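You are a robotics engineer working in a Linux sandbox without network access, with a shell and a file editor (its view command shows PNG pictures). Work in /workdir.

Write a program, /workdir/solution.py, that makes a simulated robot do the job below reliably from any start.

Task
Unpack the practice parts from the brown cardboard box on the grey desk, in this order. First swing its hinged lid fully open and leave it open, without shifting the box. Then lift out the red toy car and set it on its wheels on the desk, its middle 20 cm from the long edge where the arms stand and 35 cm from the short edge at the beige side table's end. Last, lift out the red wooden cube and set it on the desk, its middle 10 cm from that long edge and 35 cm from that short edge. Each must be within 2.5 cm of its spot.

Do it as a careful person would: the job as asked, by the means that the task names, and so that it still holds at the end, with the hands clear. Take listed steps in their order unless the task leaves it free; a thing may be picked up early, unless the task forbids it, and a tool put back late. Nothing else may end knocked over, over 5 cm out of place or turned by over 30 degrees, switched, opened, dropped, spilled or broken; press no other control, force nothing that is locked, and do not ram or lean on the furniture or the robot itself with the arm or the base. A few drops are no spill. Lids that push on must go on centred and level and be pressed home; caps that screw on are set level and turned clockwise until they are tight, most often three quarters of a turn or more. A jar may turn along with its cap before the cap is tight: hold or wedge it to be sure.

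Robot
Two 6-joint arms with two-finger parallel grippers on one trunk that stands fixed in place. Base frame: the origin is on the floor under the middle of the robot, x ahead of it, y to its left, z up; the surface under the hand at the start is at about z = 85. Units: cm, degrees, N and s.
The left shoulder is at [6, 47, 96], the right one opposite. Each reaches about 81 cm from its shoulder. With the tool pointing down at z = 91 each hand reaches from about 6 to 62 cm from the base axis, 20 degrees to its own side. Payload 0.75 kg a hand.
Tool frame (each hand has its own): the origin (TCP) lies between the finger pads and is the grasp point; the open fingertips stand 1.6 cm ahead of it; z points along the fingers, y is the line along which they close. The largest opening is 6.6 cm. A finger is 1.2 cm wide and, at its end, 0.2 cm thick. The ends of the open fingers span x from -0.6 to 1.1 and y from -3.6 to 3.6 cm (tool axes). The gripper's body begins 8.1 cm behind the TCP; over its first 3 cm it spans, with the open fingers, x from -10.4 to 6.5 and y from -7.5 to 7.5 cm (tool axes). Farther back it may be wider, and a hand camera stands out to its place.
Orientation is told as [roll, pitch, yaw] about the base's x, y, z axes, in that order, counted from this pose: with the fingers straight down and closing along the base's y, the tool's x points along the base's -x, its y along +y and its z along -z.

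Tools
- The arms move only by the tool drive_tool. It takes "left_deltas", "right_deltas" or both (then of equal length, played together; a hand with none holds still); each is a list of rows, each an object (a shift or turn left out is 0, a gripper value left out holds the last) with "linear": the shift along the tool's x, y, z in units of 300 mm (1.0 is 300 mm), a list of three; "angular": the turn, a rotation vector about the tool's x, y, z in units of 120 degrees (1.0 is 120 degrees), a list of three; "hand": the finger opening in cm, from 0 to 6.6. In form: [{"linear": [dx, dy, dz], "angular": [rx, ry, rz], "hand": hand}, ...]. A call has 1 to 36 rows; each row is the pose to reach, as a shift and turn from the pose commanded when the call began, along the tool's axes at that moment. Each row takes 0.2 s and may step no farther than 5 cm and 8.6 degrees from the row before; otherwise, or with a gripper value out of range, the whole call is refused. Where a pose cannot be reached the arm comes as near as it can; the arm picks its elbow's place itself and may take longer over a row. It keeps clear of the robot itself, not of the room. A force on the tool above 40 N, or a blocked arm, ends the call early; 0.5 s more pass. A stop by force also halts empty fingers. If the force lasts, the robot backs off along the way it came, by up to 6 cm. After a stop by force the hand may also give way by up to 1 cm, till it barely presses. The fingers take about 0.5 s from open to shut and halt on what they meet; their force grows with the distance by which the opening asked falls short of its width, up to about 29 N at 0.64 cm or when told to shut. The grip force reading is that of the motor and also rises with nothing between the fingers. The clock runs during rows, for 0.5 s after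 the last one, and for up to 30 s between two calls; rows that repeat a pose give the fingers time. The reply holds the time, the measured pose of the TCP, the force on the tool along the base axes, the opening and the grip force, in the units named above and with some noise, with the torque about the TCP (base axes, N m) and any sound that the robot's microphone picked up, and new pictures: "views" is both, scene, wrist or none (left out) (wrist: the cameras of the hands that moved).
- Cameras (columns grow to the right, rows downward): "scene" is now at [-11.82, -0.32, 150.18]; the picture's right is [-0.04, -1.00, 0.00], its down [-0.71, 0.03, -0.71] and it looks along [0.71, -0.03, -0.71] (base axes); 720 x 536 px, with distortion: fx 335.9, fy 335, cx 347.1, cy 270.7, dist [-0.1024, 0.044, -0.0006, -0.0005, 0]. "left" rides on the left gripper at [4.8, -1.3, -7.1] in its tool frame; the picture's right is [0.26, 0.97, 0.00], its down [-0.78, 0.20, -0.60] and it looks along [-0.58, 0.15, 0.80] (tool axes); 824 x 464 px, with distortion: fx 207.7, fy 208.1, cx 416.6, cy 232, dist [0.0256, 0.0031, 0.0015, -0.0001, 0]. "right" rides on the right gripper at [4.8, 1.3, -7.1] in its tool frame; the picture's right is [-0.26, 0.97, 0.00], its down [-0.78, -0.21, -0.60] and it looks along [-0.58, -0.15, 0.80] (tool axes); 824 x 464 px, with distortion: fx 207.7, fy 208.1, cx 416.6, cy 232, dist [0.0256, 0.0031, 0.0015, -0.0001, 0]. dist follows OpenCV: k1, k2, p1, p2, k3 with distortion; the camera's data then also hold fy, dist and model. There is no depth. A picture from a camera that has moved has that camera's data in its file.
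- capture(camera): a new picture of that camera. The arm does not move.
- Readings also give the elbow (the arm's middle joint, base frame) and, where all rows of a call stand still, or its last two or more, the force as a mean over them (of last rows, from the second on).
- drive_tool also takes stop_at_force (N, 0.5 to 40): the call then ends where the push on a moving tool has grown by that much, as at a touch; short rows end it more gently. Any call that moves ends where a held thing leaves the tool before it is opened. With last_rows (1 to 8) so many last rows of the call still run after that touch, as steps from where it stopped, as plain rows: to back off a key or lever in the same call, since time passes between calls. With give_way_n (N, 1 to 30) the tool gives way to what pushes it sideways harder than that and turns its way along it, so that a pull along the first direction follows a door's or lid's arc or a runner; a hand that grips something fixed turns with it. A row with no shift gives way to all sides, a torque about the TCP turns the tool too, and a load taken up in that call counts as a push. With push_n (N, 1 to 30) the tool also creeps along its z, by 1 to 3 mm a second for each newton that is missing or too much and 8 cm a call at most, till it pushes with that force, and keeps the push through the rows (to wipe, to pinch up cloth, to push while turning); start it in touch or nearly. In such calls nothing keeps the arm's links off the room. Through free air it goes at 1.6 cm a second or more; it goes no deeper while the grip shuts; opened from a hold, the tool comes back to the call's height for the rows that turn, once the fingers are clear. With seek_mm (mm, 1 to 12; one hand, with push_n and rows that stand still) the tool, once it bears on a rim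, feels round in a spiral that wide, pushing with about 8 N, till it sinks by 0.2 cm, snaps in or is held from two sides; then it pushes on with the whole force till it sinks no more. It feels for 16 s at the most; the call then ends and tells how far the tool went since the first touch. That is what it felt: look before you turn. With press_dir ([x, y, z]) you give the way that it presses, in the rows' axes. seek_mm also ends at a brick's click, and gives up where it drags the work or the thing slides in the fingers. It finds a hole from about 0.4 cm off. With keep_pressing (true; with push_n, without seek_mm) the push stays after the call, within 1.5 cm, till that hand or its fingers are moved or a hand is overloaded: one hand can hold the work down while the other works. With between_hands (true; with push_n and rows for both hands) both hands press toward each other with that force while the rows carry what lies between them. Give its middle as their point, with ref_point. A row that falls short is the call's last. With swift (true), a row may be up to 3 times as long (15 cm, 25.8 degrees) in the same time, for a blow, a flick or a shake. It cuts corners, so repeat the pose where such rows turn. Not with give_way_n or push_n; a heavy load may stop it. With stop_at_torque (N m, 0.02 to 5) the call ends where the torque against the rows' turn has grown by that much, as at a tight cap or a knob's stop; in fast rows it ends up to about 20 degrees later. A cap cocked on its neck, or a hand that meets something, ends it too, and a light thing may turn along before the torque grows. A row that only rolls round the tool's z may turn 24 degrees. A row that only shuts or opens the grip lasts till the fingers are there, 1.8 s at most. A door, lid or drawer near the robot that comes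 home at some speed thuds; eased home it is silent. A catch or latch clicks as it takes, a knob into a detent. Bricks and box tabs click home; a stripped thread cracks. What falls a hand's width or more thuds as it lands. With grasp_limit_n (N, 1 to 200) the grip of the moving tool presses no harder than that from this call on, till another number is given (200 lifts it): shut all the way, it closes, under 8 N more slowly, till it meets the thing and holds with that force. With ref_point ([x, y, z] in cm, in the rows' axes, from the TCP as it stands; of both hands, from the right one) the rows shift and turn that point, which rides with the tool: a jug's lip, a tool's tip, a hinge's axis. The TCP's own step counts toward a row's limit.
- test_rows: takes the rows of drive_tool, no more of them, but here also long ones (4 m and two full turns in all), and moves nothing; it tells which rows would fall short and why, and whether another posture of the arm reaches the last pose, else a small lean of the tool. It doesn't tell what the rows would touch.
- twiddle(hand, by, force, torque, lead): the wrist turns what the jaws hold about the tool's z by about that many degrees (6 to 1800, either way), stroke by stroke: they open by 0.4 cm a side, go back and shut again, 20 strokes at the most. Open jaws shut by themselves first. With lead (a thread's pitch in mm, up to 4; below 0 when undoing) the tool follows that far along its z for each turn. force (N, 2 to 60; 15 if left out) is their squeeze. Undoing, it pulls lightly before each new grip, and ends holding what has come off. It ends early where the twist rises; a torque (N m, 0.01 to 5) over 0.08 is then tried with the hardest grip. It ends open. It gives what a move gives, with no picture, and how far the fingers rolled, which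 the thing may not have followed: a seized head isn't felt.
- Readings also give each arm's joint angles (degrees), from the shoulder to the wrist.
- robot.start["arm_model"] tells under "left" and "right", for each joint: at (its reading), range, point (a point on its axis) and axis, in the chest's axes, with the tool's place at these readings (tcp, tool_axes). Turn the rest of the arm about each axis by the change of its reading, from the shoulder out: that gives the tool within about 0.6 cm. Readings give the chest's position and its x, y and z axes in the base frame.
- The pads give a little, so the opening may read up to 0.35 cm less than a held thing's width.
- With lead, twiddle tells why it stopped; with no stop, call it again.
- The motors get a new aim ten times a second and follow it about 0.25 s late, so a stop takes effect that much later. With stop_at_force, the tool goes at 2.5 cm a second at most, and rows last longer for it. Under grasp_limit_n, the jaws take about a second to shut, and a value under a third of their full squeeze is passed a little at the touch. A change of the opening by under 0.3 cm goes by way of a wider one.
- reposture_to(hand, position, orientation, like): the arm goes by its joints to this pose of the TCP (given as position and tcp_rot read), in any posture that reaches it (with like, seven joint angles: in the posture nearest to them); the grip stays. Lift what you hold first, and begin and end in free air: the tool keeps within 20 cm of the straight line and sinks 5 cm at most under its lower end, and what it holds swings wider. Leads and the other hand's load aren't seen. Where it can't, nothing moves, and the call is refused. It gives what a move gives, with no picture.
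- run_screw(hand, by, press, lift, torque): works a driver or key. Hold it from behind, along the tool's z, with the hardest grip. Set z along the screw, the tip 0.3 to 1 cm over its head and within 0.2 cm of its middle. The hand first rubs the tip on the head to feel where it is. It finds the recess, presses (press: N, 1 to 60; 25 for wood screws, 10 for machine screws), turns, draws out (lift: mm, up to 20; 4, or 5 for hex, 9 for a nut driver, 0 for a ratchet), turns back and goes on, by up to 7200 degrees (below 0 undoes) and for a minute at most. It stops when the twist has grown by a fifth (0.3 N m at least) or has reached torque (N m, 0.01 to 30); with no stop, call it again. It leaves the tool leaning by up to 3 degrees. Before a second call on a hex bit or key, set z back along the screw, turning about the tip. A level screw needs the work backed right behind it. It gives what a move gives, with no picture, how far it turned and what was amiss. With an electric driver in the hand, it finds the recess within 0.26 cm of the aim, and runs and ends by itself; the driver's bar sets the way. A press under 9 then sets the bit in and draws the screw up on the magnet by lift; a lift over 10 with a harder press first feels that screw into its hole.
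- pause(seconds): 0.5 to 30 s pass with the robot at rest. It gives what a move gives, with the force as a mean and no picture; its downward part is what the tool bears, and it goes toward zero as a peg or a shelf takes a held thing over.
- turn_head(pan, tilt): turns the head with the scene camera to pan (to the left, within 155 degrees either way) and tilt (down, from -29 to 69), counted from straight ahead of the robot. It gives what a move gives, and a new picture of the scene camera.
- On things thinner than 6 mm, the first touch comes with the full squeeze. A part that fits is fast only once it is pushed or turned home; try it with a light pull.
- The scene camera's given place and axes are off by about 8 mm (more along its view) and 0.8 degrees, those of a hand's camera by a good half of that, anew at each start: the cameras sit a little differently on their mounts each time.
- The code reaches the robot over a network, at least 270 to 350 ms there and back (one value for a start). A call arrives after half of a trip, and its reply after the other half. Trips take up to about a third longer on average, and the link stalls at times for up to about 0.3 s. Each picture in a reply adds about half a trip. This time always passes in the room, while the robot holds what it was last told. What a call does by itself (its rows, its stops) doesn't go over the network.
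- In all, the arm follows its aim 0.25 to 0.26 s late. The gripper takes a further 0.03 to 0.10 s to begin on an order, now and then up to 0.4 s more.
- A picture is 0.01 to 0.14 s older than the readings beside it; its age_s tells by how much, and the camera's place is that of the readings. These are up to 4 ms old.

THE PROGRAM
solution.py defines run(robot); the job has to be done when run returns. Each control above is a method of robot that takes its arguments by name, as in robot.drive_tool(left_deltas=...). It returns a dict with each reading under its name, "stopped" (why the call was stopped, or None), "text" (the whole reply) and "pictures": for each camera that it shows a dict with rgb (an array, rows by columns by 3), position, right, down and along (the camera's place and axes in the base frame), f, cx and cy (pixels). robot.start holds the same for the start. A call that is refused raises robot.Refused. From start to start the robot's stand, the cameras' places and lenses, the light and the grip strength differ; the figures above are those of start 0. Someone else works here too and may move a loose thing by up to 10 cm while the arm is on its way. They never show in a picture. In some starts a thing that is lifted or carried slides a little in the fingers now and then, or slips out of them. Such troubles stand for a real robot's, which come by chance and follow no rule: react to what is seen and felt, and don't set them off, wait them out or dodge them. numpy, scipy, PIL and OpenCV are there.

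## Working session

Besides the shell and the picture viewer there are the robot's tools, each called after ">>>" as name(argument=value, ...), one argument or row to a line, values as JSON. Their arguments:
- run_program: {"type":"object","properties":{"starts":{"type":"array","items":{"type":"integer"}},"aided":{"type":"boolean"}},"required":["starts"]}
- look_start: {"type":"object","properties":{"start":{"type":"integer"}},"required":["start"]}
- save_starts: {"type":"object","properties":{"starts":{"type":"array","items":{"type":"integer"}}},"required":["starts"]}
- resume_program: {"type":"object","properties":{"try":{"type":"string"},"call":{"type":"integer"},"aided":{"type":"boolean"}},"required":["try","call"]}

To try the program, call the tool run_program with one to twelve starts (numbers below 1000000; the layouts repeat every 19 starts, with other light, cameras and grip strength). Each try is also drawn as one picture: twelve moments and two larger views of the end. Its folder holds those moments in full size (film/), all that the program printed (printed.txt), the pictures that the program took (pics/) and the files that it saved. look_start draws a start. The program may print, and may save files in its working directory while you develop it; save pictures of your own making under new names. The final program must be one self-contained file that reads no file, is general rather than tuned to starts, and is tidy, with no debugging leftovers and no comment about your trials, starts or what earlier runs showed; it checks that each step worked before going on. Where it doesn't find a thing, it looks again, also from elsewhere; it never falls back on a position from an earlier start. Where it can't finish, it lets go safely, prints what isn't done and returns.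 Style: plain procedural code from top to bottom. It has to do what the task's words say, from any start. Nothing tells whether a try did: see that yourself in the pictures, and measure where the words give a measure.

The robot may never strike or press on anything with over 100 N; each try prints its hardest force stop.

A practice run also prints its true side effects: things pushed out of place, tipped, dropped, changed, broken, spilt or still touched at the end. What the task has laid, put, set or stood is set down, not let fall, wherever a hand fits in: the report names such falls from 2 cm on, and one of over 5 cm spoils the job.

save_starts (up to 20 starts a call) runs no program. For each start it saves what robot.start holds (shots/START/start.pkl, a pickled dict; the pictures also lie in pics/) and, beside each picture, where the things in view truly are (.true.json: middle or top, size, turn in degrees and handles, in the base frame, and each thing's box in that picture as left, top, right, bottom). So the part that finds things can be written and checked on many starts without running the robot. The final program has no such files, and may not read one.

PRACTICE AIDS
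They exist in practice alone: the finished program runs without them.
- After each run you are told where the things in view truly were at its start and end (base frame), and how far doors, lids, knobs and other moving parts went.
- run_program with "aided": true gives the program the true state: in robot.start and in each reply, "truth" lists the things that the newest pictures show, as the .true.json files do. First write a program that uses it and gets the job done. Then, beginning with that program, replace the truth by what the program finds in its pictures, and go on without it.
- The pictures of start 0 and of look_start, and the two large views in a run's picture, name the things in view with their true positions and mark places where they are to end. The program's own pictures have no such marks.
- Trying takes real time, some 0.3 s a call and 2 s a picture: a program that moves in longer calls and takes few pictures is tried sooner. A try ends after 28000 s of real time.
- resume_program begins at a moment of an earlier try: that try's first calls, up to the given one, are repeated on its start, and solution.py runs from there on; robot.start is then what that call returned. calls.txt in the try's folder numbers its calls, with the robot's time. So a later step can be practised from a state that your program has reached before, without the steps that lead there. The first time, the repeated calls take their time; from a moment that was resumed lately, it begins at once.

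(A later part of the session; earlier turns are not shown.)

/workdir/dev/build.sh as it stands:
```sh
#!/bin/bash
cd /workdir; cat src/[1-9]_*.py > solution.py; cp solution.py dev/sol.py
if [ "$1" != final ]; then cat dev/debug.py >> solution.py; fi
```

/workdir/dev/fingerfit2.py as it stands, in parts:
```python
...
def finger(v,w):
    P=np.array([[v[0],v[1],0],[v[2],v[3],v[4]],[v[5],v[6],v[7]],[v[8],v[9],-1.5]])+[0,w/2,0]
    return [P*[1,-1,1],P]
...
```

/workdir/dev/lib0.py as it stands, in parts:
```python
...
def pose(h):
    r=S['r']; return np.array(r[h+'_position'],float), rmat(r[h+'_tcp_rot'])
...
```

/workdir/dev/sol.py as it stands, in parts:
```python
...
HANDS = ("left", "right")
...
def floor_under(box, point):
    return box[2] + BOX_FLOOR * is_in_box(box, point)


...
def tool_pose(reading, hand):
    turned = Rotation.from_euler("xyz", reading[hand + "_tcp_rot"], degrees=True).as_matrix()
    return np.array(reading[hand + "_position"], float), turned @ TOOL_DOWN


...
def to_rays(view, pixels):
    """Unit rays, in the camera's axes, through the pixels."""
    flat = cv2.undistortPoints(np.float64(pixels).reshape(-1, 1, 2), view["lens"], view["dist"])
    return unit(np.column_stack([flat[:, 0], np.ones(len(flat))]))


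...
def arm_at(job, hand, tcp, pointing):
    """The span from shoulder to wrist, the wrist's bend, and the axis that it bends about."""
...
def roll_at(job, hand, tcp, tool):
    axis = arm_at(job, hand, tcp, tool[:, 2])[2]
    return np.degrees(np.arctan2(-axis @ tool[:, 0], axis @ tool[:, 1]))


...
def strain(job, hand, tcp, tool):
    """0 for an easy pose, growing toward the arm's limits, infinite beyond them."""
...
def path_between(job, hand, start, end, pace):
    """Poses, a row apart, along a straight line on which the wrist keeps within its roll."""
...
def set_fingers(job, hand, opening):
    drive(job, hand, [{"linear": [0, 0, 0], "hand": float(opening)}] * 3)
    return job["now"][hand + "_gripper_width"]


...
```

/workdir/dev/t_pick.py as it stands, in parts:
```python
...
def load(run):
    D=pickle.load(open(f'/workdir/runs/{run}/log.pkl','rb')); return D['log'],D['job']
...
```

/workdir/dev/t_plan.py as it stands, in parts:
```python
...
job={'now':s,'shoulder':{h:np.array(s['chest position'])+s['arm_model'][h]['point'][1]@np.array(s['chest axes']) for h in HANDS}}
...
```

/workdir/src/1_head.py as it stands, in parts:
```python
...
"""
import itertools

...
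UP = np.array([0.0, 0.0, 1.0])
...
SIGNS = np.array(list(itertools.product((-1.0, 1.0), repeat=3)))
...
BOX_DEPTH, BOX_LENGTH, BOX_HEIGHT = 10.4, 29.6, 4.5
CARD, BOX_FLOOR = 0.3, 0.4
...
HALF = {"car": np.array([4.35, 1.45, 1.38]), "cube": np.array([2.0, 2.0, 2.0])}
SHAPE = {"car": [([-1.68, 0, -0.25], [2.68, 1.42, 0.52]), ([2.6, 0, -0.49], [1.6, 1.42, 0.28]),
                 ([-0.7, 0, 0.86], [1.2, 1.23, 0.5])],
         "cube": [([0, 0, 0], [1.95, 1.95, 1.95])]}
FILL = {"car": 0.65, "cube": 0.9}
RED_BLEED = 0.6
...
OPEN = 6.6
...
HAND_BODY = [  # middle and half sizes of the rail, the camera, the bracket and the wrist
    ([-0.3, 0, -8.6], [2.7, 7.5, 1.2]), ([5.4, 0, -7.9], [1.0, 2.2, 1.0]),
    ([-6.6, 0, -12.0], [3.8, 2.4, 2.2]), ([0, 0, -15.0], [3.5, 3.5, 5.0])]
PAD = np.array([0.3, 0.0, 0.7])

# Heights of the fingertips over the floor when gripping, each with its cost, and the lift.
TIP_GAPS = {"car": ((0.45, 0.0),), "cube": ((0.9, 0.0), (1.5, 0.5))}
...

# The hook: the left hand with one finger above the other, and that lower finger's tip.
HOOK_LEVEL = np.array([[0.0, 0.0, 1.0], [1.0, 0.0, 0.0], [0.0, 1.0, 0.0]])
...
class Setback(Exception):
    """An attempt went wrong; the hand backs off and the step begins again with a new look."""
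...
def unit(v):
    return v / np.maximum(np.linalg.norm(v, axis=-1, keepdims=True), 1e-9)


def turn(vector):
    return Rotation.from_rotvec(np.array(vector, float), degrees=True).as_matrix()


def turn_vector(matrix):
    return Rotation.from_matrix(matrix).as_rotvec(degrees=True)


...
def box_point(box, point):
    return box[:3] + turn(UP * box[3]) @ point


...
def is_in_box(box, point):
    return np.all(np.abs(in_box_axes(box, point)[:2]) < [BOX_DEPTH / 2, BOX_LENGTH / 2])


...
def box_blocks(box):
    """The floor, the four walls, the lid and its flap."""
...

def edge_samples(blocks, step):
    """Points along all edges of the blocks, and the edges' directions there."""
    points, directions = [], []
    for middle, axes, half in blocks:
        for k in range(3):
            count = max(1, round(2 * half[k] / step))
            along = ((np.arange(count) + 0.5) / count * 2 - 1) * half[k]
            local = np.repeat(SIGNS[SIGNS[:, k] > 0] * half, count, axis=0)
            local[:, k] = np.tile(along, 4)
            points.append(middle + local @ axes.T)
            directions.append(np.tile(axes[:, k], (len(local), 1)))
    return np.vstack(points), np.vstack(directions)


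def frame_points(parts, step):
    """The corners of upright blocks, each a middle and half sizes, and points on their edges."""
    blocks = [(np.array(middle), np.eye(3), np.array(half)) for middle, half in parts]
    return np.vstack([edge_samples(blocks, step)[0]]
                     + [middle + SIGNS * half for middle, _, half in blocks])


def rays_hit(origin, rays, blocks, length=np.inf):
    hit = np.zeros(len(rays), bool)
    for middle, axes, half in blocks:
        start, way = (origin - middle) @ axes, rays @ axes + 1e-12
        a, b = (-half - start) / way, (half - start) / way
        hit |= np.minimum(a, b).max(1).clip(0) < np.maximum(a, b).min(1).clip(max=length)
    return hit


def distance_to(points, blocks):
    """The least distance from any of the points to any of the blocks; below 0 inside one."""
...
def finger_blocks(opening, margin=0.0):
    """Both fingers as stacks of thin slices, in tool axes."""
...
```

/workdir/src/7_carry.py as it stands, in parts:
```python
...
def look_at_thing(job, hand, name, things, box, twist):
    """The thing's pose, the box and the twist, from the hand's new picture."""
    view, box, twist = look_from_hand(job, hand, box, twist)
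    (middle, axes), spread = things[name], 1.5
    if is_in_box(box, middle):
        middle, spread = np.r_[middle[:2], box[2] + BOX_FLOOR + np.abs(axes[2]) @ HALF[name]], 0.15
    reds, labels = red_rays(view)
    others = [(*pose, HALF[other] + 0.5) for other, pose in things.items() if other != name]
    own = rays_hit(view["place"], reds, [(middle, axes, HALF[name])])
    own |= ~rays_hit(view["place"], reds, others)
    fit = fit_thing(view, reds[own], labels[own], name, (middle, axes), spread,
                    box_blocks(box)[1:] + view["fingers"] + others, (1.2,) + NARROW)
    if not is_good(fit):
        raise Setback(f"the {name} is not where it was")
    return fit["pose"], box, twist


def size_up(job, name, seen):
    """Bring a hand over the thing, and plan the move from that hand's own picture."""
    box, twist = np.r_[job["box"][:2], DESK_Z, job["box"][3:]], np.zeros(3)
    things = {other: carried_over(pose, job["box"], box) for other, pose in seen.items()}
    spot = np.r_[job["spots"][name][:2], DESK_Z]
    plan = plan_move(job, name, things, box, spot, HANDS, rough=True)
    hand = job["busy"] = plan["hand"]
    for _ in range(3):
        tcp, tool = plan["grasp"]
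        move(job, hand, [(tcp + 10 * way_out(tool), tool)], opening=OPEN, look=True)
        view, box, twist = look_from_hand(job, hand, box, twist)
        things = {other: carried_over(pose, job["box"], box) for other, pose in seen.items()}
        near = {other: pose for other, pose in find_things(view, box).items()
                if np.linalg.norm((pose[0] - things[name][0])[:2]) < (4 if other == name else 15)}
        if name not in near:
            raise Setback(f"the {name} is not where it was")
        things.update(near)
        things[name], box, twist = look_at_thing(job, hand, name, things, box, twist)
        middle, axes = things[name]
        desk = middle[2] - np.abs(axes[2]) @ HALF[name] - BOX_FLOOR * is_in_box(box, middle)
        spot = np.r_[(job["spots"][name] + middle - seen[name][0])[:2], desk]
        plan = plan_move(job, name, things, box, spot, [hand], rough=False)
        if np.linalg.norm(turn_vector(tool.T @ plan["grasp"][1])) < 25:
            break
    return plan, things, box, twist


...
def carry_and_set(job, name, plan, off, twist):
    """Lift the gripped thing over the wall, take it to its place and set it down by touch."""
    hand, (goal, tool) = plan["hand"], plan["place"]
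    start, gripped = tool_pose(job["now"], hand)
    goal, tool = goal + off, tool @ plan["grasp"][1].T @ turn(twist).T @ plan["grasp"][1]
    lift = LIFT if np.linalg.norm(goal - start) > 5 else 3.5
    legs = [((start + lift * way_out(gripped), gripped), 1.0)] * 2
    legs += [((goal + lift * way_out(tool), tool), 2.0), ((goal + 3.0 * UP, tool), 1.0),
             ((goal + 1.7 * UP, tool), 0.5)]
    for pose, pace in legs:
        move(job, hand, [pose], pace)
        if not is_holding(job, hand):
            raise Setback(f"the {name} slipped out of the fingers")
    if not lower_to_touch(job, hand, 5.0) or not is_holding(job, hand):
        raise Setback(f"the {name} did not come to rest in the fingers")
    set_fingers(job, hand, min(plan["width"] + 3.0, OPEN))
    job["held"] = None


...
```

```bash
cd /workdir && python3 - <<'E'
import pickle,numpy as np
d=pickle.load(open('runs/016_start20/log.pkl','rb'))
for i,r in enumerate(d['log']):
    if 'right' in (r.get('pictures') or {}) :
        print(i,[t for t in r['truth'] if 'car' in t['name'] and 'board' not in t['name']][:2]); break
print(d['job'].keys())
E
cat runs/018_start30/calls.txt | awk '{print $1,$2,$3,$4}' | tr '\n' ';' | cut -c1-1500; cat dev/mont.py; cat dev/carry.py | head -40; ls runs/018_start30/pics | grep png | tr '\n' ' '
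```

```text
21 [{'name': 'toy car', 'centre': [36.0, 3.9, 87.0], 'size': [8.7, 2.9, 2.4], 'yaw': -90.0, 'tilt': 0, 'foot_top_z': [85.8, 88.1]}, {'name': 'toy car wheel', 'centre': [36.0, 1.2, 86.1], 'moves': 'turns', 'axis': [1.0, 0.0, 0.0], 'pivot': [36.0, 1.2, 86.1], 'now': -2.6, 'shut_open': [0.0, 360.0]}]
dict_keys(['busy', 'held', 'set', 'moves', 'left to do', 'shoulder', 'tint', 'mount', 'box', 'spots'])
1 1.7 s turn_head;2 5.5 s drive_tool;3 10.2 s drive_tool;4 12.8 s drive_tool;5 15.6 s drive_tool;6 18.3 s drive_tool;7 21.2 s drive_tool;8 23.6 s drive_tool;9 25.9 s drive_tool;10 27.4 s drive_tool;11 29.1 s drive_tool;12 30.7 s drive_tool;13 32.2 s drive_tool;14 33.7 s drive_tool;15 35.5 s drive_tool;16 41.1 s drive_tool;17 48.5 s drive_tool;18 52.4 s drive_tool;19 53.9 s drive_tool;20 56.1 s drive_tool;21 61.6 s drive_tool;22 62.8 s drive_tool;23 72.6 s drive_tool;24 79.1 s drive_tool;25 82.2 s drive_tool;26 85.0 s drive_tool;27 87.6 s drive_tool;28 89.4 s drive_tool;29 91.1 s drive_tool;30 93.6 s drive_tool;31 95.3 s drive_tool;32 98.3 s drive_tool;33 100.3 s drive_tool;34 102.6 s drive_tool;35 103.8 s drive_tool;36 104.9 s drive_tool;37 106.0 s drive_tool;38 107.2 s drive_tool;39 108.2 s drive_tool;40 109.3 s drive_tool;41 110.4 s drive_tool;42 112.2 s drive_tool;43 117.2 s drive_tool;44 118.4 s drive_tool;45 125.8 s drive_tool;46 133.5 s drive_tool;47 136.5 s drive_tool;48 139.5 s drive_tool;49 142.4 s drive_tool;50 143.7 s drive_tool;51 145.4 s drive_tool;52 147.7 s drive_tool;53 149.1 s drive_tool;54 153.2 s drive_tool;55 155.3 s drive_tool;56 156.8 s drive_tool;57 157.9 s drive_tool;58 159.1 s drive_tool;59 160.2 s drive_tool;60 161.3 s drive_tool;61 162.5 s drive_tool;62 163.6 s drive_tool;63 164.7 s drive_tool;64 165.9 s drive_tool;65 167.2 s drive_tool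;66 168.3 s drive_tool;67 170.0 s drive_tool;68 175.5 s drive_tool;69 176.6 s drive_tool;
import sys
from PIL import Image
fs=sys.argv[2:]
ims=[Image.open(f).convert('RGB') for f in fs]
w=max(i.width for i in ims);h=max(i.height for i in ims)
c=2 if len(ims)<=6 else 3
M=Image.new('RGB',(w*c,h*((len(ims)+c-1)//c)))
for j,im in enumerate(ims): M.paste(im,(w*(j%c),h*(j//c)))
M.save(sys.argv[1])
# thing's offset in the tool frame during each hold
import sys,pickle; sys.path.insert(0,'/workdir/dev')
from sol import *
np.set_printoptions(precision=1,suppress=True,linewidth=220)
for run in sys.argv[1:]:
    L=pickle.load(open(run+'/log.pkl','rb'))['log']; seg={}; o=[]
    for k,r in enumerate(L):
        for h in HANDS:
            if r[h+'_grasp_force']>8 and r[h+'_gripper_width']<4.05:
                n='toy car' if r[h+'_gripper_width']<3.3 else 'wooden cube'
                t=[t for t in r.get('truth') or [] if t['name']==n]
                if t:
                    p,R=tool_pose(r,h); seg.setdefault(h,[]).append((k,n[-4:],(np.array(t[0]['centre'])-p)@R,t[0]['tilt'],r[h+'_grasp_force']))
            elif seg.get(h):
                s=seg.pop(h); o.append(f"{h[0]}{s[0][1]} #{s[0][0]} {s[0][2]}->{s[min(2,len(s)-1)][2]}->{s[-3:][0][2]} t{max(x[3] for x in s)} F{s[0][4]:.0f}")
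    print(run[-7:],*o,sep=' | ')
000_left.png 000_right.png 000_scene.png 001_scene.png 003_left.png 005_left.png 006_left.png 008_left.png 009_left.png 011_left.png 020_left.png 021_left.png 023_left.png 028_left.png 031_scene.png 032_right.png 034_right.png 036_right.png 037_right.png 061_scene.png 062_left.png 064_left.png 066_left.png 067_left.png 092_scene.png 
```

```bash
cd /workdir && python3 - <<'E'
from PIL import Image
ims=[Image.open(f'runs/018_start30/pics/{n}_right.png').convert('RGB') for n in ('032','034','036','037')]
M=Image.new('RGB',(1280,720))
for j,im in enumerate(ims): M.paste(im.crop((252,100,572,280)).resize((640,360),Image.LANCZOS),(640*(j%2),360*(j//2)))
M.save('/tmp/m.png')
E
python3 dev/carry.py runs/016_start2* | cut -c1-200
```

```text
start20 | r car #27 [ 0.5 -0.2  0. ]->[ 0.5 -0.2  0.1]->[ 0.4 -0.2  0.2] t4 F25 | lcube #49 [ 0.2 -0.5  1. ]->[ 0.1 -0.4  0.9]->[ 0.6 -0.4  1. ] t2 F26
start21 | r car #27 [ 0.4 -0.2  0.2]->[ 0.4 -0.   0.1]->[ 0.4 -0.4  0.3] t4 F24 | lcube #49 [-0.1  0.8  0.8]->[-0.   0.8  0.8]->[0.8 0.9 0.5] t2 F24
start22 | r car #27 [ 1.4 -0.5  0.4]->[ 1.4 -0.6  0.4]->[ 1.  -0.3  0.4] t2 F29 | lcube #51 [1.  0.7 1.2]->[1.1 0.5 1.3]->[1.1 0.5 1. ] t3 F29
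start23 | r car #27 [-0.1  0.1  0.3]->[0.5 0.  1.9]->[ 0.5 -0.   1.7] t5 F34 | lcube #47 [ 0.7 -0.8  0.7]->[ 0.6 -0.7  0.8]->[ 0.2 -0.7  0.9] t3 F33
start24 | r car #27 [0.5 0.1 0.8]->[0.3 0.2 0.8]->[0.5 0.2 0.7] t2 F33 | lcube #50 [ 0.5 -0.1  0.5]->[ 0.4 -0.1  0.5]->[ 0.2 -0.1  0.5] t3 F33
start25 | r car #27 [ 0.7 -0.   0.9]->[ 0.8 -0.1  1. ]->[0.6 0.1 1.1] t2 F33 | lcube #51 [ 0.5 -0.9  0.4]->[ 0.4 -0.7  0.4]->[ 0.  -0.7  1.1] t5 F33
start26 | r car #27 [ 0.6 -0.1  0.9]->[ 0.5 -0.   0.9]->[ 0.6 -0.   0.7] t3 F22 | lcube #49 [ 1.  -0.4  1. ]->[ 1.1 -0.4  1. ]->[ 0.5 -0.4  1. ] t3 F22
start27 | r car #27 [ 1.9 -0.6  0.7]->[ 2.  -0.5  0.7]->[ 1.3 -0.3  0.8] t3 F28 | lcube #50 [ 0.4 -0.1  0.4]->[ 0.3 -0.   0.5]->[ 0.5 -0.   0.8] t5 F28
start28 | r car #27 [-1.   0.2  0.1]->[-1.1  0.2  0.2]->[-0.3 -0.2  0.1] t3 F34 | r car #49 [-0.5  0.2  0.8]->[-0.4  0.2  0.7]->[-0.5  0.3  0.8] t3 F34 | lcube #77 [1.  0.8 1.5]->[2.  0.6 3.2]->[1.7 0
start29 | r car #27 [ 0.4 -0.1  0.5]->[ 0.5 -0.   0.8]->[ 0.4 -0.2  0.7] t3 F27 | lcube #49 [ 0.5 -0.8  0.9]->[ 0.3 -0.8  0.9]->[ 0.  -0.8  1.2] t2 F27
```

View /tmp/m.png

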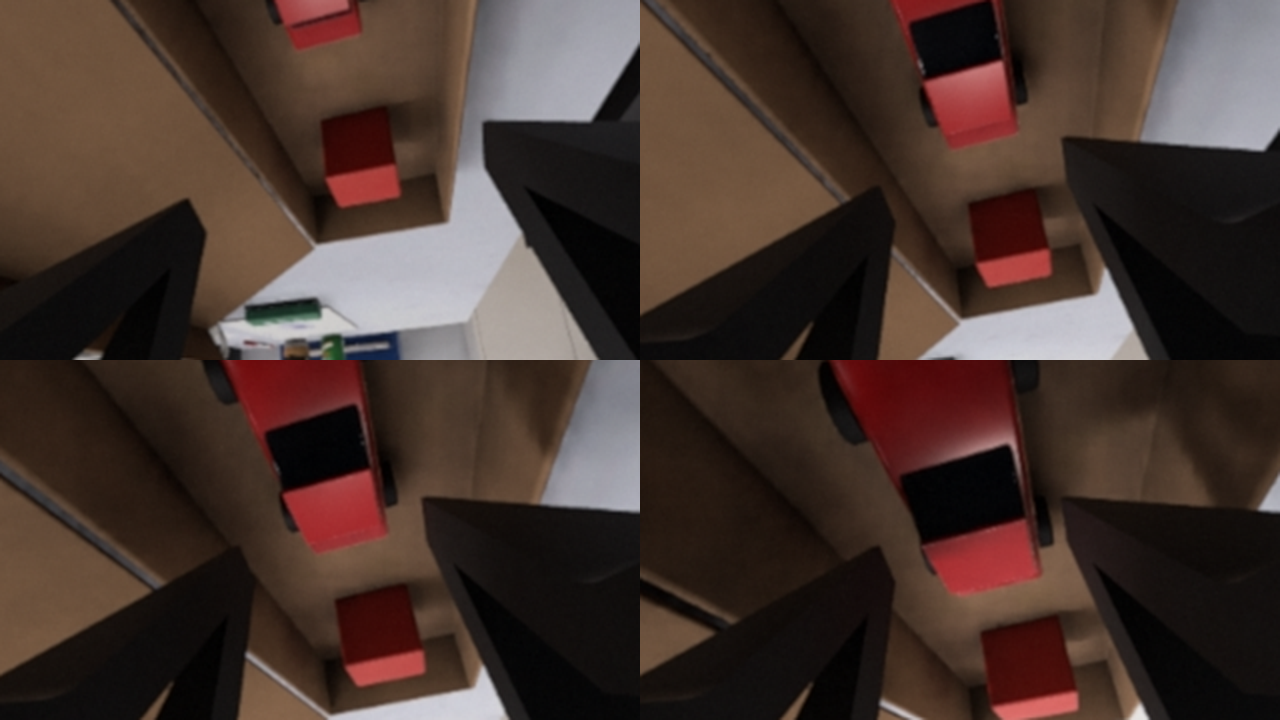

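```bash
cd /workdir && cp -r src dev/src_v1b && python3 - <<'E'
import re
p='src/1_head.py'; s=open(p).read()
s=s.replace('''FILL = {"car"''','''WHEELS = {"car": [([x, y, -0.68], [0.6, 0.2, 0.7]) for x in (-2.65, 2.65) for y in (-1.62, 1.62)],
          "cube": []}
FILL = {"car"''')
a=s.index('# Heights of the fingertips'); b=s.index('# The hook:')
s=s[:a]+'''# Grasps: how far the fingertips go below a thing's middle, each with its cost; then for open and
# for tight places the hand's roll, its shift along the thing and the gap at either finger.
GRIP_DEPTHS = {"car": ((0.93, 0.0),), "cube": ((1.1, 0.0), (0.5, 0.5))}
OPEN_GRASPS = [(0, 0, (gap, gap)) for gap in (0.6, 0.85, 1.25)]
TIGHT_GRASPS = list(itertools.product((0, -13, 13, -26, 26), (0, -1, 1), ((0.15, 0.7), (0.7, 0.15))))
LIFT = 6.2

# The tilts at which a thing may be let go, each with its cost: upright, about to fall on its
# wheels, about to fall on its side.
SET_TILTS = ((0, 0.0), (38, 5.0), (128, 12.0))

'''+s[b:]
s=s.replace('''def edge_samples(''','''def solid_box(box):
    return box[:3], turn(UP * box[3]), np.array([BOX_DEPTH / 2, BOX_LENGTH / 2, BOX_HEIGHT])


def thick_walls(box):
    """The walls as seen from inside, so thick that no finger is ever planned beyond one."""
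    _, frame, half = solid_box(box)
    return [(box_point(box, side * way * (2 * half - CARD)), frame, half)
            for way in np.eye(3)[:2] for side in (-1, 1)]


def edge_samples(''')
s=s.replace('''def rays_hit(''','''def rest_height(name, axes):
    """How high a thing's middle is when it rests on something, turned as it is."""
    return max(np.abs(axes[2]) @ half - axes[2] @ at for at, half in SHAPE[name] + WHEELS[name])


def tilt_of(axes):
    return np.degrees(np.arccos(np.clip(axes[2, 2], -1, 1)))


def rays_hit(''')
open(p,'w').write(s)
E
cat > src/6_plan.py <<'E'
# ---------------------------------------------------------------- planning a pick and a place

def hand_points(opening):
    fingers = [middle + SIGNS * half for middle, _, half in finger_blocks(0.0)]
    points = np.vstack(fingers + [frame_points(HAND_BODY, 1.2)])
    points[:8 * len(fingers), 1] += np.repeat([-opening / 2, opening / 2] * (len(fingers) // 2), 8)
    return points


def way_out(tool):
    """The way in to a thing and out again: half as steep as the fingers lean, a cm up a unit."""
    way = UP - tool[:, 2]
    return way / way[2]


def straddle(name, pose, tool, shift, gaps, depth):
    """The TCP and the opening that have the fingers on either side of a thing, with these gaps."""
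    middle, axes = pose
    corners = np.vstack([at + SIGNS * np.array(half) for at, half in SHAPE[name]]) @ axes.T @ tool
    low, high = corners[:, 1].min() - gaps[0], corners[:, 1].max() + gaps[1]
    along = unit(np.cross(tool[:, 1], UP))
    down = np.cross(along, tool[:, 1]) * -1
    tcp = middle + shift * along + tool @ ([0, (low + high) / 2, 0] - PAD)
    tips = tcp + (FINGERTIPS + SIGNS[:, 1:2] * [0, (high - low) / 2, 0]) @ tool.T
    return tcp + down * (middle[2] - depth - tips[:, 2].min()) / down[2], high - low


def grasps_of(job, name, pose, hands, blocks, kinds, doubt):
    """The grasps of these kinds that are within reach and clear of the blocks, the best first."""
    axes, found = pose[1], []
    ways = [k for k in range(3) if abs(axes[2, k]) < 0.6 and 2 * HALF[name][k] < OPEN - 1.5]
    for k, side, lean, (roll, shift, gaps), (depth, cost) in itertools.product(
            ways, (-1, 1), range(-40, 41, 5), kinds, GRIP_DEPTHS[name]):
        along = unit(np.cross(side * axes[:, k], UP))
        closing = turn(along * roll) @ (side * axes[:, k])
        pointing = turn(closing * lean) @ np.cross(closing, along)
        tool = np.column_stack([np.cross(closing, pointing), closing, pointing])
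        tcp, opening = straddle(name, pose, tool, shift, gaps, depth)
        strains = {hand: max(strain(job, hand, tcp + up * UP, tool) for up in (0, LIFT))
                   for hand in hands}
        if opening > OPEN or min(strains.values()) == np.inf:
            continue
        points = tcp + hand_points(opening) @ tool.T
        room = doubt + distance_to(np.vstack([points + up * way_out(tool) for up in (0, 2, 4)]),
                                   blocks)
        if room < (-0.5 if kinds is TIGHT_GRASPS else 0.3):
            continue
        cost += 2.5 * max(0, 1.2 - min(room, *gaps)) + 0.7 * max(0, 1.5 - room)
        cost += 6 * max(0, 0.4 - room) + 0.6 * (lean / 40) ** 2 + abs(roll) / 20 + abs(shift) / 3
        for hand in hands:
            swing = np.linalg.norm(turn_vector(tool_pose(job["now"], hand)[1].T @ tool))
            found.append({"cost": cost + strains[hand] + (0.001 if doubt else 0.008) * swing,
                          "hand": hand, "opening": opening, "width": 2 * HALF[name][k],
                          "grasp": (tcp, tool)})
    return sorted(found, key=lambda grasp: grasp["cost"])


def righting(axes, tilt):
    """The turn that leaves a thing with no more than this tilt."""
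    about = unit(np.cross(axes[:, 2], UP)) if tilt_of(axes) < 150 else axes[:, 0]
    return turn(about * max(0.0, tilt_of(axes) - tilt))


def best_place(job, name, pose, grasp, spot, blocks, limit):
    """The plan, from this grasp, for setting the thing upright on its spot, or else toward that.

    Short of the spot, the thing is left where the other hand can take it on.
    """
    hand, (tcp, tool) = grasp["hand"], grasp["grasp"]
    toward_arm = unit((job["shoulder"][hand] - spot) * [1, 1, 0])
    tilts = SET_TILTS if tilt_of(pose[1]) > 10 else SET_TILTS[:1]
    options = []
    for short, yaw, (tilt, cost) in itertools.product((0, 4, 8, 12), range(-180, 180, 15), tilts):
        if short and not tilt and short + 4 > np.linalg.norm((pose[0] - spot)[:2]):
            continue
        turned = turn(UP * yaw) @ righting(pose[1], tilt)
        axes = turned @ pose[1]
        middle = spot + short * toward_arm + rest_height(name, axes) * UP
        place = (middle + turned @ (tcp - pose[0]), turned @ tool)
        cost += max(strain(job, hand, place[0] + up * way_out(place[1]), place[1])
                    for up in (0, LIFT))
        cost += grasp["cost"] + (4 + short / 4 if short else 0) + abs(yaw) / 300
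        options.append((cost + 0.8 * abs(axes[0, 0]) * (name == "car"), place, (middle, axes)))
    best = None
    for cost, place, (middle, axes) in sorted(options, key=lambda option: option[0]):
        if cost >= limit:
            break
        release = min(grasp["width"] + (3.0 if abs(place[1][2, 1]) < 0.1 else 1.2), OPEN)
        shape = hand_points(release)
        points = place[0] + shape @ place[1].T
        room = distance_to(np.vstack([points, middle + (SIGNS * HALF[name]) @ axes.T]), blocks)
        cost += max(0, 2.5 - room)
        if room < 0.8 or cost >= limit or points[:, 2].min() < spot[2] + 0.1:
            continue
        path = path_between(job, hand, (tcp + LIFT * UP, tool),
                            (place[0] + LIFT * way_out(place[1]), place[1]), 5)
        if distance_to(np.vstack([at + shape @ turned.T for at, turned in path]), blocks) > 0.8:
            best, limit = dict(grasp, cost=cost, place=place, release=release), cost
    return best


def plan_move(job, name, things, box, spot, hands, doubt):
    """The best grasp of a thing together with the hand's pose for setting it down.

    The doubt, in cm, is the benefit given to a pose that is only roughly known.
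    """
    others = [(*pose, HALF[other]) for other, pose in things.items() if other != name]
    others += box_blocks(box)[5:]
    walls = thick_walls(box) if is_in_box(box, things[name][0]) else [solid_box(box)]
    best = {"cost": 100.0}
    for kinds in (OPEN_GRASPS, TIGHT_GRASPS):
        for grasp in grasps_of(job, name, things[name], hands, others + walls, kinds, doubt):
            if grasp["cost"] >= best["cost"]:
                break
            best = best_place(job, name, things[name], grasp, spot, others + [solid_box(box)],
                              best["cost"]) or best
        if "place" in best:
            return best
    raise Setback(f"no way was found to take hold of the {name}")


E
python3 - <<'E'
p='/workdir/src/7_carry.py'; s=open(p).read()
s=s.replace('HANDS, rough=True)','HANDS, doubt=0.6)').replace('[hand], rough=False)','[hand], doubt=0.0)')
s=s.replace('np.abs(axes[2]) @ HALF[name]','rest_height(name, axes)')
s=s.replace('(start + lift * way_out(gripped), gripped)','(start + lift * UP, gripped)')
s=s.replace('set_fingers(job, hand, min(plan["width"] + 3.0, OPEN))','set_fingers(job, hand, plan["release"])')
open(p,'w').write(s)
p='/workdir/src/3_things.py'; s=open(p).read()
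open(p,'w').write(s)
p='/workdir/src/1_head.py'; s=open(p).read()
s=s.replace('PAD = np.array([0.3, 0.0, 0.7])','PAD = np.array([0.3, 0.0, 0.7])\nFINGERTIPS = np.array([0.35, 0.0, 1.6]) + SIGNS * [0.6, 0.2, 0.0]')
open(p,'w').write(s)
E
cat dev/t_plan.py
```

```text
import pickle,time
from sol import *
np.set_printoptions(precision=2,suppress=True,linewidth=200)
s=pickle.load(open('../shots/0/start.pkl','rb'))
job={'now':s,'shoulder':{h:np.array(s['chest position'])+s['arm_model'][h]['point'][1]@np.array(s['chest axes']) for h in HANDS}}
def show(name,things,box,b0):
    spot=b0[:3]+({'car':[5.5,-25,0],'cube':[-4.5,-25,0]}[name]); t=time.time()
    try: p=plan_move(job,name,things,box,spot,HANDS,.001)
    except Setback as e: print(name,e); return
    g,pl=p['grasp'],p['place']; blocks=box_blocks(box)[1:]
    print(f"{name} {p['hand']:5} c{p['cost']:.1f} o{p['opening']:.1f} z{g[0][2]:.1f} dir{g[1][:,2]} y{g[1][:,1].round()} span{arm_at(job,p['hand'],g[0],g[1][:,2])[0]:.0f} roll{roll_at(job,p['hand'],*g):.0f} room{distance_to(g[0]+hand_points(p['opening'])@g[1].T,blocks):.2f} | {(pl[0]-spot)[:2].round()} dir{pl[1][:,2]} span{arm_at(job,p['hand'],pl[0],pl[1][:,2])[0]:.0f} roll{roll_at(job,p['hand'],*pl):.0f} {time.time()-t:.1f}s")
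if __name__=='__main__':
  for c in ((40.5,15),(35.5,10),(35.5,15)):
    b0=np.r_[c,85,0,150.]; box=b0+[.4,0,0,0,0]
    for dy in (0,-3,5):
        T={'car':(box[:3]+[0,-6+dy,1.78],turn(UP*-90)),'cube':(box[:3]+[0,7,2.4],turn(UP*0))}; show('car',T,box,b0)
    for dy in (0,4,-10,-18):
        T={'car':(b0[:3]+[5.5,-25,1.38],turn(UP*-90)),'cube':(box[:3]+[0,7+dy,2.4],turn(UP*0))}; show('cube',T,box,b0)
```

```bash
cd /workdir && sed -i 's/    down = np.cross(along, tool\[:, 1\]) \* -1/    down = np.cross(tool[:, 1], along)/' src/6_plan.py && bash dev/build.sh && cat > dev/t_plan.py <<'E'
import pickle,time,sys
from sol import *
from multiprocessing import Pool
np.set_printoptions(precision=2,suppress=True,linewidth=200)
s=pickle.load(open('/workdir/shots/0/start.pkl','rb'))
job={'now':s,'shoulder':{h:np.array(s['chest position'])+s['arm_model'][h]['point'][1]@np.array(s['chest axes']) for h in HANDS}}
def show(a):
    tag,name,things,box,b0=a
    spot=b0[:3]+({'car':[5.5,-25,0],'cube':[-4.5,-25,0]}[name]); t=time.process_time()
    try: p=plan_move(job,name,things,box,spot,HANDS,0.0)
    except Setback as e: return f"{tag} {name} NONE {time.process_time()-t:.0f}s"
    g,pl=p['grasp'],p['place']; blocks=thick_walls(box) if is_in_box(box,things[name][0]) else [solid_box(box)]
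    ax=pl[1]@g[1].T@things[name][1]; mid=pl[0]+pl[1]@g[1].T@(things[name][0]-g[0])
    return f"{tag} {name} {p['hand'][0]} c{p['cost']:.1f} o{p['opening']:.1f} z{g[0][2]:.1f} dir{g[1][:,2].round(1)} roll{np.degrees(np.arcsin(g[1][2,1])):.0f} room{distance_to(g[0]+hand_points(p['opening'])@g[1].T,blocks):.2f} | {(mid-spot)[:2].round()} tilt{tilt_of(ax):.0f} {time.process_time()-t:.0f}s".replace('  ',' ')
def pose(name,box,x,y,yaw,rot=(0,0,0)):
    ax=turn(UP*yaw)@turn(rot); p=box[:3]+[x,y,0]; p[2]=floor_under(box,p)+rest_height(name,ax); return p,ax
if __name__=='__main__':
  C=[]
  for c in ((40.5,15),(35.5,10),(35.5,15))[int(sys.argv[1]):int(sys.argv[2])]:
    b0=np.r_[c,85,0,150.]; box=b0+[.4,0,0,0,0]
    for x,y,yaw,rot in ((0,-6,-90,(0,0,0)),(1.5,-6,-90,(0,0,0)),(-2.2,-6,-90,(0,0,0)),(3.05,-6,-90,(0,0,0)),(-3.05,-6,-90,(0,0,0)),(1,-6,-60,(0,0,0)),(0,-6,-10,(0,0,0)),(0,-10.1,-90,(0,0,0)),(0,-6,-90,(90,0,0)),(0,-6,-90,(115,0,0)),(0,-6,-90,(180,0,0)),(0,-12,-90,(0,-28,0)),(0,-17.5,90,(0,-28,0)),(5,-25,-50,(115,0,0)),(5,-25,-50,(180,0,0))):
        T={'car':pose('car',box,x,y,yaw,rot),'cube':pose('cube',box,0,7,0)}; C.append(((x,y,yaw,max(rot,key=abs)),'car',T,box,b0))
    for x,y,yaw in ((0,7,0),(-2.85,7,0),(2.85,7,0),(-2.56,7.8,10),(-2.05,7,45),(2.05,7,45),(2.2,7,25),(0,12.45,0),(2.4,12,0),(-7.3,0,0),(-8.1,0,45),(0,-17,10)):
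        T={'car':pose('car',box,5.1,-25,-90),'cube':pose('cube',box,x,y,yaw)}; C.append(((x,y,yaw),'cube',T,box,b0))
  print(*Pool(8).map(show,C),sep='\n')
E
cd dev && nproc && OMP_NUM_THREADS=1 python3 t_plan.py 0 1
```

```text
2
(0, -6, -90, 0) car l c7.6 o4.0 z87.7 dir[ 0. -0.6 -0.8] roll0 room0.38 | [0. 0.] tilt0 2s
(1.5, -6, -90, 0) car r c6.3 o3.9 z88.1 dir[ 0.2 0.5 -0.8] roll-13 room0.44 | [0. 0.] tilt0 6s
(-2.2, -6, -90, 0) car r c12.4 o3.9 z88.1 dir[-0.2 0.6 -0.8] roll13 room-0.20 | [0. 0.] tilt0 11s
(3.05, -6, -90, 0) car r c11.0 o4.2 z88.5 dir[ 0.4 0.5 -0.8] roll-26 room-0.13 | [0. 0.] tilt0 6s
(-3.05, -6, -90, 0) car l c13.8 o4.2 z88.5 dir[-0.4 -0.4 -0.8] roll-26 room-0.10 | [0. 0.] tilt0 5s
(1, -6, -60, 0) car l c12.5 o4.0 z87.7 dir[ 0.2 -0.4 -0.9] roll0 room0.35 | [-2. 3.] tilt0 0s
(0, -6, -10, 0) car r c6.7 o4.2 z88.5 dir[ 0.3 0.4 -0.9] roll26 room1.08 | [0. 0.] tilt0 21s
(0, -10.1, -90, 0) car r c4.2 o4.0 z87.7 dir[-0.  0.5 -0.9] roll0 room0.45 | [0. 0.] tilt0 1s
(0, -6, -90, 90) car r c17.0 o3.3 z88.1 dir[-0.  0.6 -0.8] roll0 room0.54 | [0. 0.] tilt90 10s
(0, -6, -90, 115) car r c16.6 o3.0 z88.6 dir[ 0.4 0.4 -0.8] roll-25 room-0.33 | [0. 0.] tilt38 79s
(0, -6, -90, 180) car l c23.5 o3.9 z88.0 dir[-0.2 -0.2 -1. ] roll-13 room-0.14 | [0. 0.] tilt128 72s
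(0, -12, -90, -28) car r c4.2 o4.0 z89.1 dir[-0.  0.4 -0.9] roll0 room0.49 | [0. 0.] tilt0 6s
(0, -17.5, 90, -28) car r c1.3 o5.3 z88.3 dir[ 0.  0.6 -0.8] roll0 room1.66 | [0. 0.] tilt0 2s
(5, -25, -50, 115) car r c6.0 o4.6 z88.3 dir[ 0.3 0.3 -0.9] roll25 room8.13 | [0. 0.] tilt38 11s
(5, -25, -50, 180) car l c21.7 o3.9 z87.7 dir[ 0.3 -0.6 -0.7] roll-13 room0.63 | [0. 0.] tilt128 106s
(0, 7, 0) cube l c1.3 o6.4 z88.1 dir[ 0.4 0. -0.9] roll0 room1.45 | [0. 0.] tilt0 2s
(-2.85, 7, 0) cube l c3.7 o6.4 z88.1 dir[-0.4 0. -0.9] roll0 room1.15 | [0. 0.] tilt0 4s
(2.85, 7, 0) cube l c1.4 o6.4 z88.1 dir[ 0.5 0. -0.9] roll0 room1.11 | [0. 0.] tilt0 2s
(-2.56, 7.8, 10) cube l c4.2 o5.6 z88.1 dir[-0.4 -0.1 -0.9] roll0 room0.92 | [0. 0.] tilt0 3s
(-2.05, 7, 45) cube l c5.5 o4.7 z88.1 dir[-0.3 -0.3 -0.9] roll0 room0.49 | [0. 0.] tilt0 17s
(2.05, 7, 45) cube l c5.0 o4.7 z88.1 dir[ 0.3 0.3 -0.9] roll0 room0.49 | [0. 0.] tilt0 12s
(2.2, 7, 25) cube l c3.2 o5.1 z88.1 dir[ 0.5 0.2 -0.8] roll0 room0.59 | [0. 0.] tilt0 1s
(0, 12.45, 0) cube l c5.5 o5.1 z88.7 dir[ 0.  0.4 -0.9] roll0 room0.41 | [0. 0.] tilt0 3s
(2.4, 12, 0) cube l c6.3 o6.1 z89.9 dir[ 0.3 0.4 -0.9] roll26 room0.35 | [0. 0.] tilt0 13s
(-7.3, 0, 0) cube l c1.2 o6.4 z87.7 dir[ 0.5 0. -0.9] roll0 room1.16 | [0. 0.] tilt0 2s
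(-8.1, 0, 45) cube l c4.6 o4.7 z87.7 dir[ 0.4 0.4 -0.8] roll0 room0.78 | [0. 0.] tilt0 11s
(0, -17, 10) cube r c2.4 o5.6 z87.4 dir[-0.1 0.3 -0.9] roll0 room0.77 | [0. 0.] tilt0 1s/workdir/dev/sol.py:909: RuntimeWarning: divide by zero encountered in divide
  return way / way[2]
/workdir/dev/sol.py:909: RuntimeWarning: invalid value encountered in divide
  return way / way[2]
/workdir/dev/sol.py:976: RuntimeWarning: invalid value encountered in multiply
  cost += max(strain(job, hand, place[0] + up * way_out(place[1]), place[1])
numpy/_core/numeric.py:1759: RuntimeWarning: invalid value encountered in multiply
  multiply(a0, b1, out=cp2)
numpy/_core/numeric.py:1760: RuntimeWarning: invalid value encountered in multiply
  multiply(a1, b0, out=tmp)
```

```bash
cd /workdir && python3 - <<'E'
p='src/1_head.py'; s=open(p).read()
a=s.index('def thick_walls'); b=s.index('def edge_samples')
s=s[:a]+'''def thick_walls(box):
    """The walls as seen from inside, so thick that no finger is ever planned beyond one."""
    _, frame, half = solid_box(box)
    return [(box_point(box, side * way * (half - CARD + 2)), frame, np.where(way, 2, half + [3, 3, 0]))
            for way in np.eye(3)[:2] for side in (-1, 1)]


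'''+s[b:]
open(p,'w').write(s)
p='src/6_plan.py'; s=open(p).read()
a=s.index('def hand_points'); b=s.index('def way_out')
s=s[:a]+'''@functools.cache
def hand_points(opening):
    fingers = [middle + SIGNS * half for middle, _, half in finger_blocks(opening)]
    return np.vstack(fingers + [frame_points(HAND_BODY, 1.2)])


'''+s[b:]
s=s.replace('/ down[2], high - low','/ down[2], round(high - low, 2)')
a=s.index('def righting'); b=s.index('def plan_move')
s=s[:a]+'''def places_for(job, name, pose, grasp, spot, limit):
    """The ways, under this cost, to set a gripped thing upright on its spot or else toward that.

    Each is a cost, the hand's pose and the thing's pose. Short of the spot, the thing is left
    where the other hand can take it on; with a tilt, it tips over when it is let go.
    """
    hand, (tcp, tool), tilt = grasp["hand"], grasp["grasp"], tilt_of(pose[1])
    toward_arm = unit((job["shoulder"][hand] - spot) * [1, 1, 0])
    about = unit(np.cross(pose[1][:, 2], UP)) if tilt < 150 else pose[1][:, 0]
    body, found = tcp - pose[0] + frame_points(HAND_BODY, 20) @ tool.T, []
    for (rest, tilt_cost), short in itertools.product(SET_TILTS, (0, 4, 8, 12)):
        righting = turn(about * max(0.0, tilt - rest))
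        height = rest_height(name, righting @ pose[1])
        least = grasp["cost"] + tilt_cost + (4 + short / 4 if short else 0)
        useless = tilt < 10 and (rest or short and short + 4 > np.linalg.norm((pose[0] - spot)[:2]))
        if useless or least >= limit or height + min(body @ righting[2]) < 0.6:
            continue
        for yaw in range(-180, 180, 15):
            middle, turned = spot + short * toward_arm + height * UP, turn(UP * yaw) @ righting
            at, axes = middle + turned @ (tcp - pose[0]), turned @ tool
            cost = least + max(strain(job, hand, at + up * way_out(axes), axes) for up in (0, LIFT))
            cost += abs(yaw) / 300 + 0.8 * abs((turned @ pose[1])[0, 0]) * (name == "car")
            found.append((cost, (at, axes), (middle, turned @ pose[1])))
    return sorted(found, key=lambda place: place[0])


def best_place(job, name, pose, grasp, spot, blocks, limit):
    """The best plan, under this cost, that goes on from this grasp and keeps clear of the blocks."""
    best, (tcp, tool) = None, grasp["grasp"]
    for cost, place, (middle, axes) in places_for(job, name, pose, grasp, spot, limit):
        if cost >= limit:
            break
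        release = min(grasp["width"] + (3.0 if abs(place[1][2, 1]) < 0.1 else 1.2), OPEN)
        shape = hand_points(release)
        room = distance_to(np.vstack([place[0] + shape @ place[1].T,
                                      middle + (SIGNS * HALF[name]) @ axes.T]), blocks)
        cost += max(0, 2.5 - room)
        if room < 0.8 or cost >= limit:
            continue
        path = path_between(job, grasp["hand"], (tcp + LIFT * UP, tool),
                            (place[0] + LIFT * way_out(place[1]), place[1]), 5)
        if distance_to(np.vstack([at + shape @ turned.T for at, turned in path]), blocks) > 0.8:
            best, limit = dict(grasp, cost=cost, place=place, release=release), cost
    return best


'''+s[b:]
open(p,'w').write(s)
E
sed -i 's/^import itertools/import functools\nimport itertools/' src/1_head.py; sed -i 's/Pool(8)/Pool(2)/' dev/t_plan.py; bash dev/build.sh; cd dev; OMP_NUM_THREADS=1 python3 t_plan.py 0 1 | head -15
```

```text
(0, -6, -90, 0) car l c7.6 o4.0 z87.7 dir[ 0. -0.6 -0.8] roll0 room0.38 | [0. 0.] tilt0 1s
(1.5, -6, -90, 0) car r c6.3 o3.9 z88.1 dir[ 0.2 0.5 -0.8] roll-13 room0.44 | [0. 0.] tilt0 4s
(-2.2, -6, -90, 0) car r c12.4 o3.9 z88.1 dir[-0.2 0.6 -0.8] roll13 room-0.20 | [0. 0.] tilt0 5s
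(3.05, -6, -90, 0) car r c11.0 o4.2 z88.5 dir[ 0.4 0.5 -0.8] roll-26 room-0.13 | [0. 0.] tilt0 3s
(-3.05, -6, -90, 0) car l c13.9 o4.2 z88.5 dir[-0.4 -0.4 -0.8] roll-26 room-0.10 | [0. 0.] tilt0 2s
(1, -6, -60, 0) car l c12.5 o4.0 z87.7 dir[ 0.2 -0.4 -0.9] roll0 room0.35 | [-2. 3.] tilt0 0s
(0, -6, -10, 0) car r c6.7 o4.2 z88.5 dir[ 0.3 0.4 -0.9] roll26 room1.08 | [0. 0.] tilt0 13s
(0, -10.1, -90, 0) car r c4.2 o4.0 z87.7 dir[-0.  0.5 -0.9] roll0 room0.45 | [0. 0.] tilt0 1s
(0, -6, -90, 90) car l c9.4 o3.8 z87.9 dir[-0. -0.1 -1. ] roll0 room0.71 | [0. 0.] tilt38 1s
(0, -6, -90, 115) car r c16.6 o3.0 z88.6 dir[ 0.4 0.4 -0.8] roll-25 room-0.33 | [0. 0.] tilt38 7s
(0, -6, -90, 180) car l c16.6 o4.0 z87.5 dir[-0. -0.1 -1. ] roll-0 room0.73 | [0. 0.] tilt128 0s
(0, -12, -90, -28) car r c4.2 o4.0 z89.1 dir[-0.  0.4 -0.9] roll0 room0.49 | [0. 0.] tilt0 3s
(0, -17.5, 90, -28) car r c1.3 o5.3 z88.3 dir[ 0.  0.6 -0.8] roll0 room1.66 | [0. 0.] tilt0 0s
(5, -25, -50, 115) car r c6.0 o4.6 z88.3 dir[ 0.3 0.3 -0.9] roll25 room8.13 | [0. 0.] tilt38 0s
(5, -25, -50, 180) car r c14.0 o5.3 z87.0 dir[-0.1 0.1 -1. ] roll-0 room6.32 | [0. 0.] tilt128 0s
```

```bash
cd /workdir/dev && grep -h plan_move ../runs/018_start38/out.txt | head -2 | sed -E 's/array//g; s/np.float64//g; s/  */ /g' | cut -c1-200; cat > /tmp/a.py <<'E'
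import sys; sys.path.insert(0,'/workdir/dev')
from t_plan import *
b0=np.r_[40.5,15,85,0,150.]; box=b0+[.4,0,0,0,0]
P=pose('car',box,0,-6,-90)
for hand in HANDS:
 for lean in range(15,45,5):
  for side in (-1,1):
    sg=1 if hand=='right' else -1
    pointing=turn([sg*lean,0,0])@-UP; closing=np.array([side,0,0.]); tool=np.column_stack([np.cross(closing,pointing),closing,pointing])
    tcp,o=straddle('car',P,tool,0,(.6,.6),.93); pts=tcp+hand_points(o)@tool.T; pts=np.vstack([pts+u*way_out(tool) for u in (0,2,4)])
    print(hand,lean,side,[round(strain(job,hand,tcp+u*UP,tool),1) for u in (0,LIFT)],round(arm_at(job,hand,tcp+LIFT*UP,pointing)[0],1),round(roll_at(job,hand,tcp,tool)),[round(distance_to(pts,b),2) for b in (thick_walls(box),box_blocks(box)[1:5],box_blocks(box)[5:])])
E
python3 /tmp/a.py | sed 's/np.float64//g' | grep -v 'inf, inf'
```

```text
plan_move {'cost': (3.32), 'hand': 'right', 'opening': (4.1), 'width': (2.9), 'grasp': (([40.7, 9.8, 87.7]), ([ 0.04, 0.64, -0.77]), ([-1. , 0.06, -0. ])), 'place': (([45.6, -8.7, 87.3]), ([ 0.04, 0.6
plan_move {'cost': (4.06), 'hand': 'right', 'opening': (4.1), 'width': (2.9), 'grasp': (([41.5, 7.9, 87.2]), ([ 0.01, 0.64, -0.77]), ([-1. , 0.01, -0. ])), 'place': (([ 46.3, -10.6, 86.8]), ([ 0.01, 0
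left 15 -1 [0.0, 0.0] 50.5 127 [(0.56), (0.56), (0.74)]
left 15 1 [0.0, 0.0] 50.9 -53 [(0.6), (0.6), (0.76)]
left 20 -1 [0.0, 0.0] 49.2 121 [(0.53), (0.53), (0.7)]
left 20 1 [0.0, 0.0] 49.7 -58 [(0.53), (0.53), (0.71)]
left 25 -1 [0.0, 0.0] 48.0 115 [(0.47), (0.47), (0.64)]
left 25 1 [0.0, 0.0] 48.4 -64 [(0.5), (0.5), (0.68)]
left 30 -1 [0.0, 0.0] 46.8 107 [(0.39), (0.39), (0.56)]
left 30 1 [0.0, 0.0] 47.2 -72 [(0.45), (0.45), (0.62)]
left 35 -1 [0.0, 0.0] 45.6 98 [(0.29), (0.29), (0.43)]
left 35 1 [0.0, 0.0] 46.0 -81 [(0.38), (0.38), (0.56)]
left 40 -1 [0.0, 0.0] 44.5 88 [(0.28), (0.28), (-0.15)]
left 40 1 [0.0, 0.0] 44.9 -90 [(0.31), (0.31), (0.53)]
right 30 -1 [(1.6), inf] 59.7 44 [(0.45), (0.45), (0.62)]
right 30 1 [(1.3), inf] 59.2 -135 [(0.39), (0.39), (0.56)]
right 35 -1 [(0.8), (1.5)] 58.2 50 [(0.19), (0.38), (0.56)]
right 35 1 [(0.6), (1.2)] 57.8 -129 [(0.29), (0.29), (0.43)]
right 40 -1 [(0.3), (0.7)] 56.9 57 [(-0.64), (0.31), (0.53)]
right 40 1 [(0.2), (0.5)] 56.4 -122 [(0.28), (0.28), (-0.15)]
```

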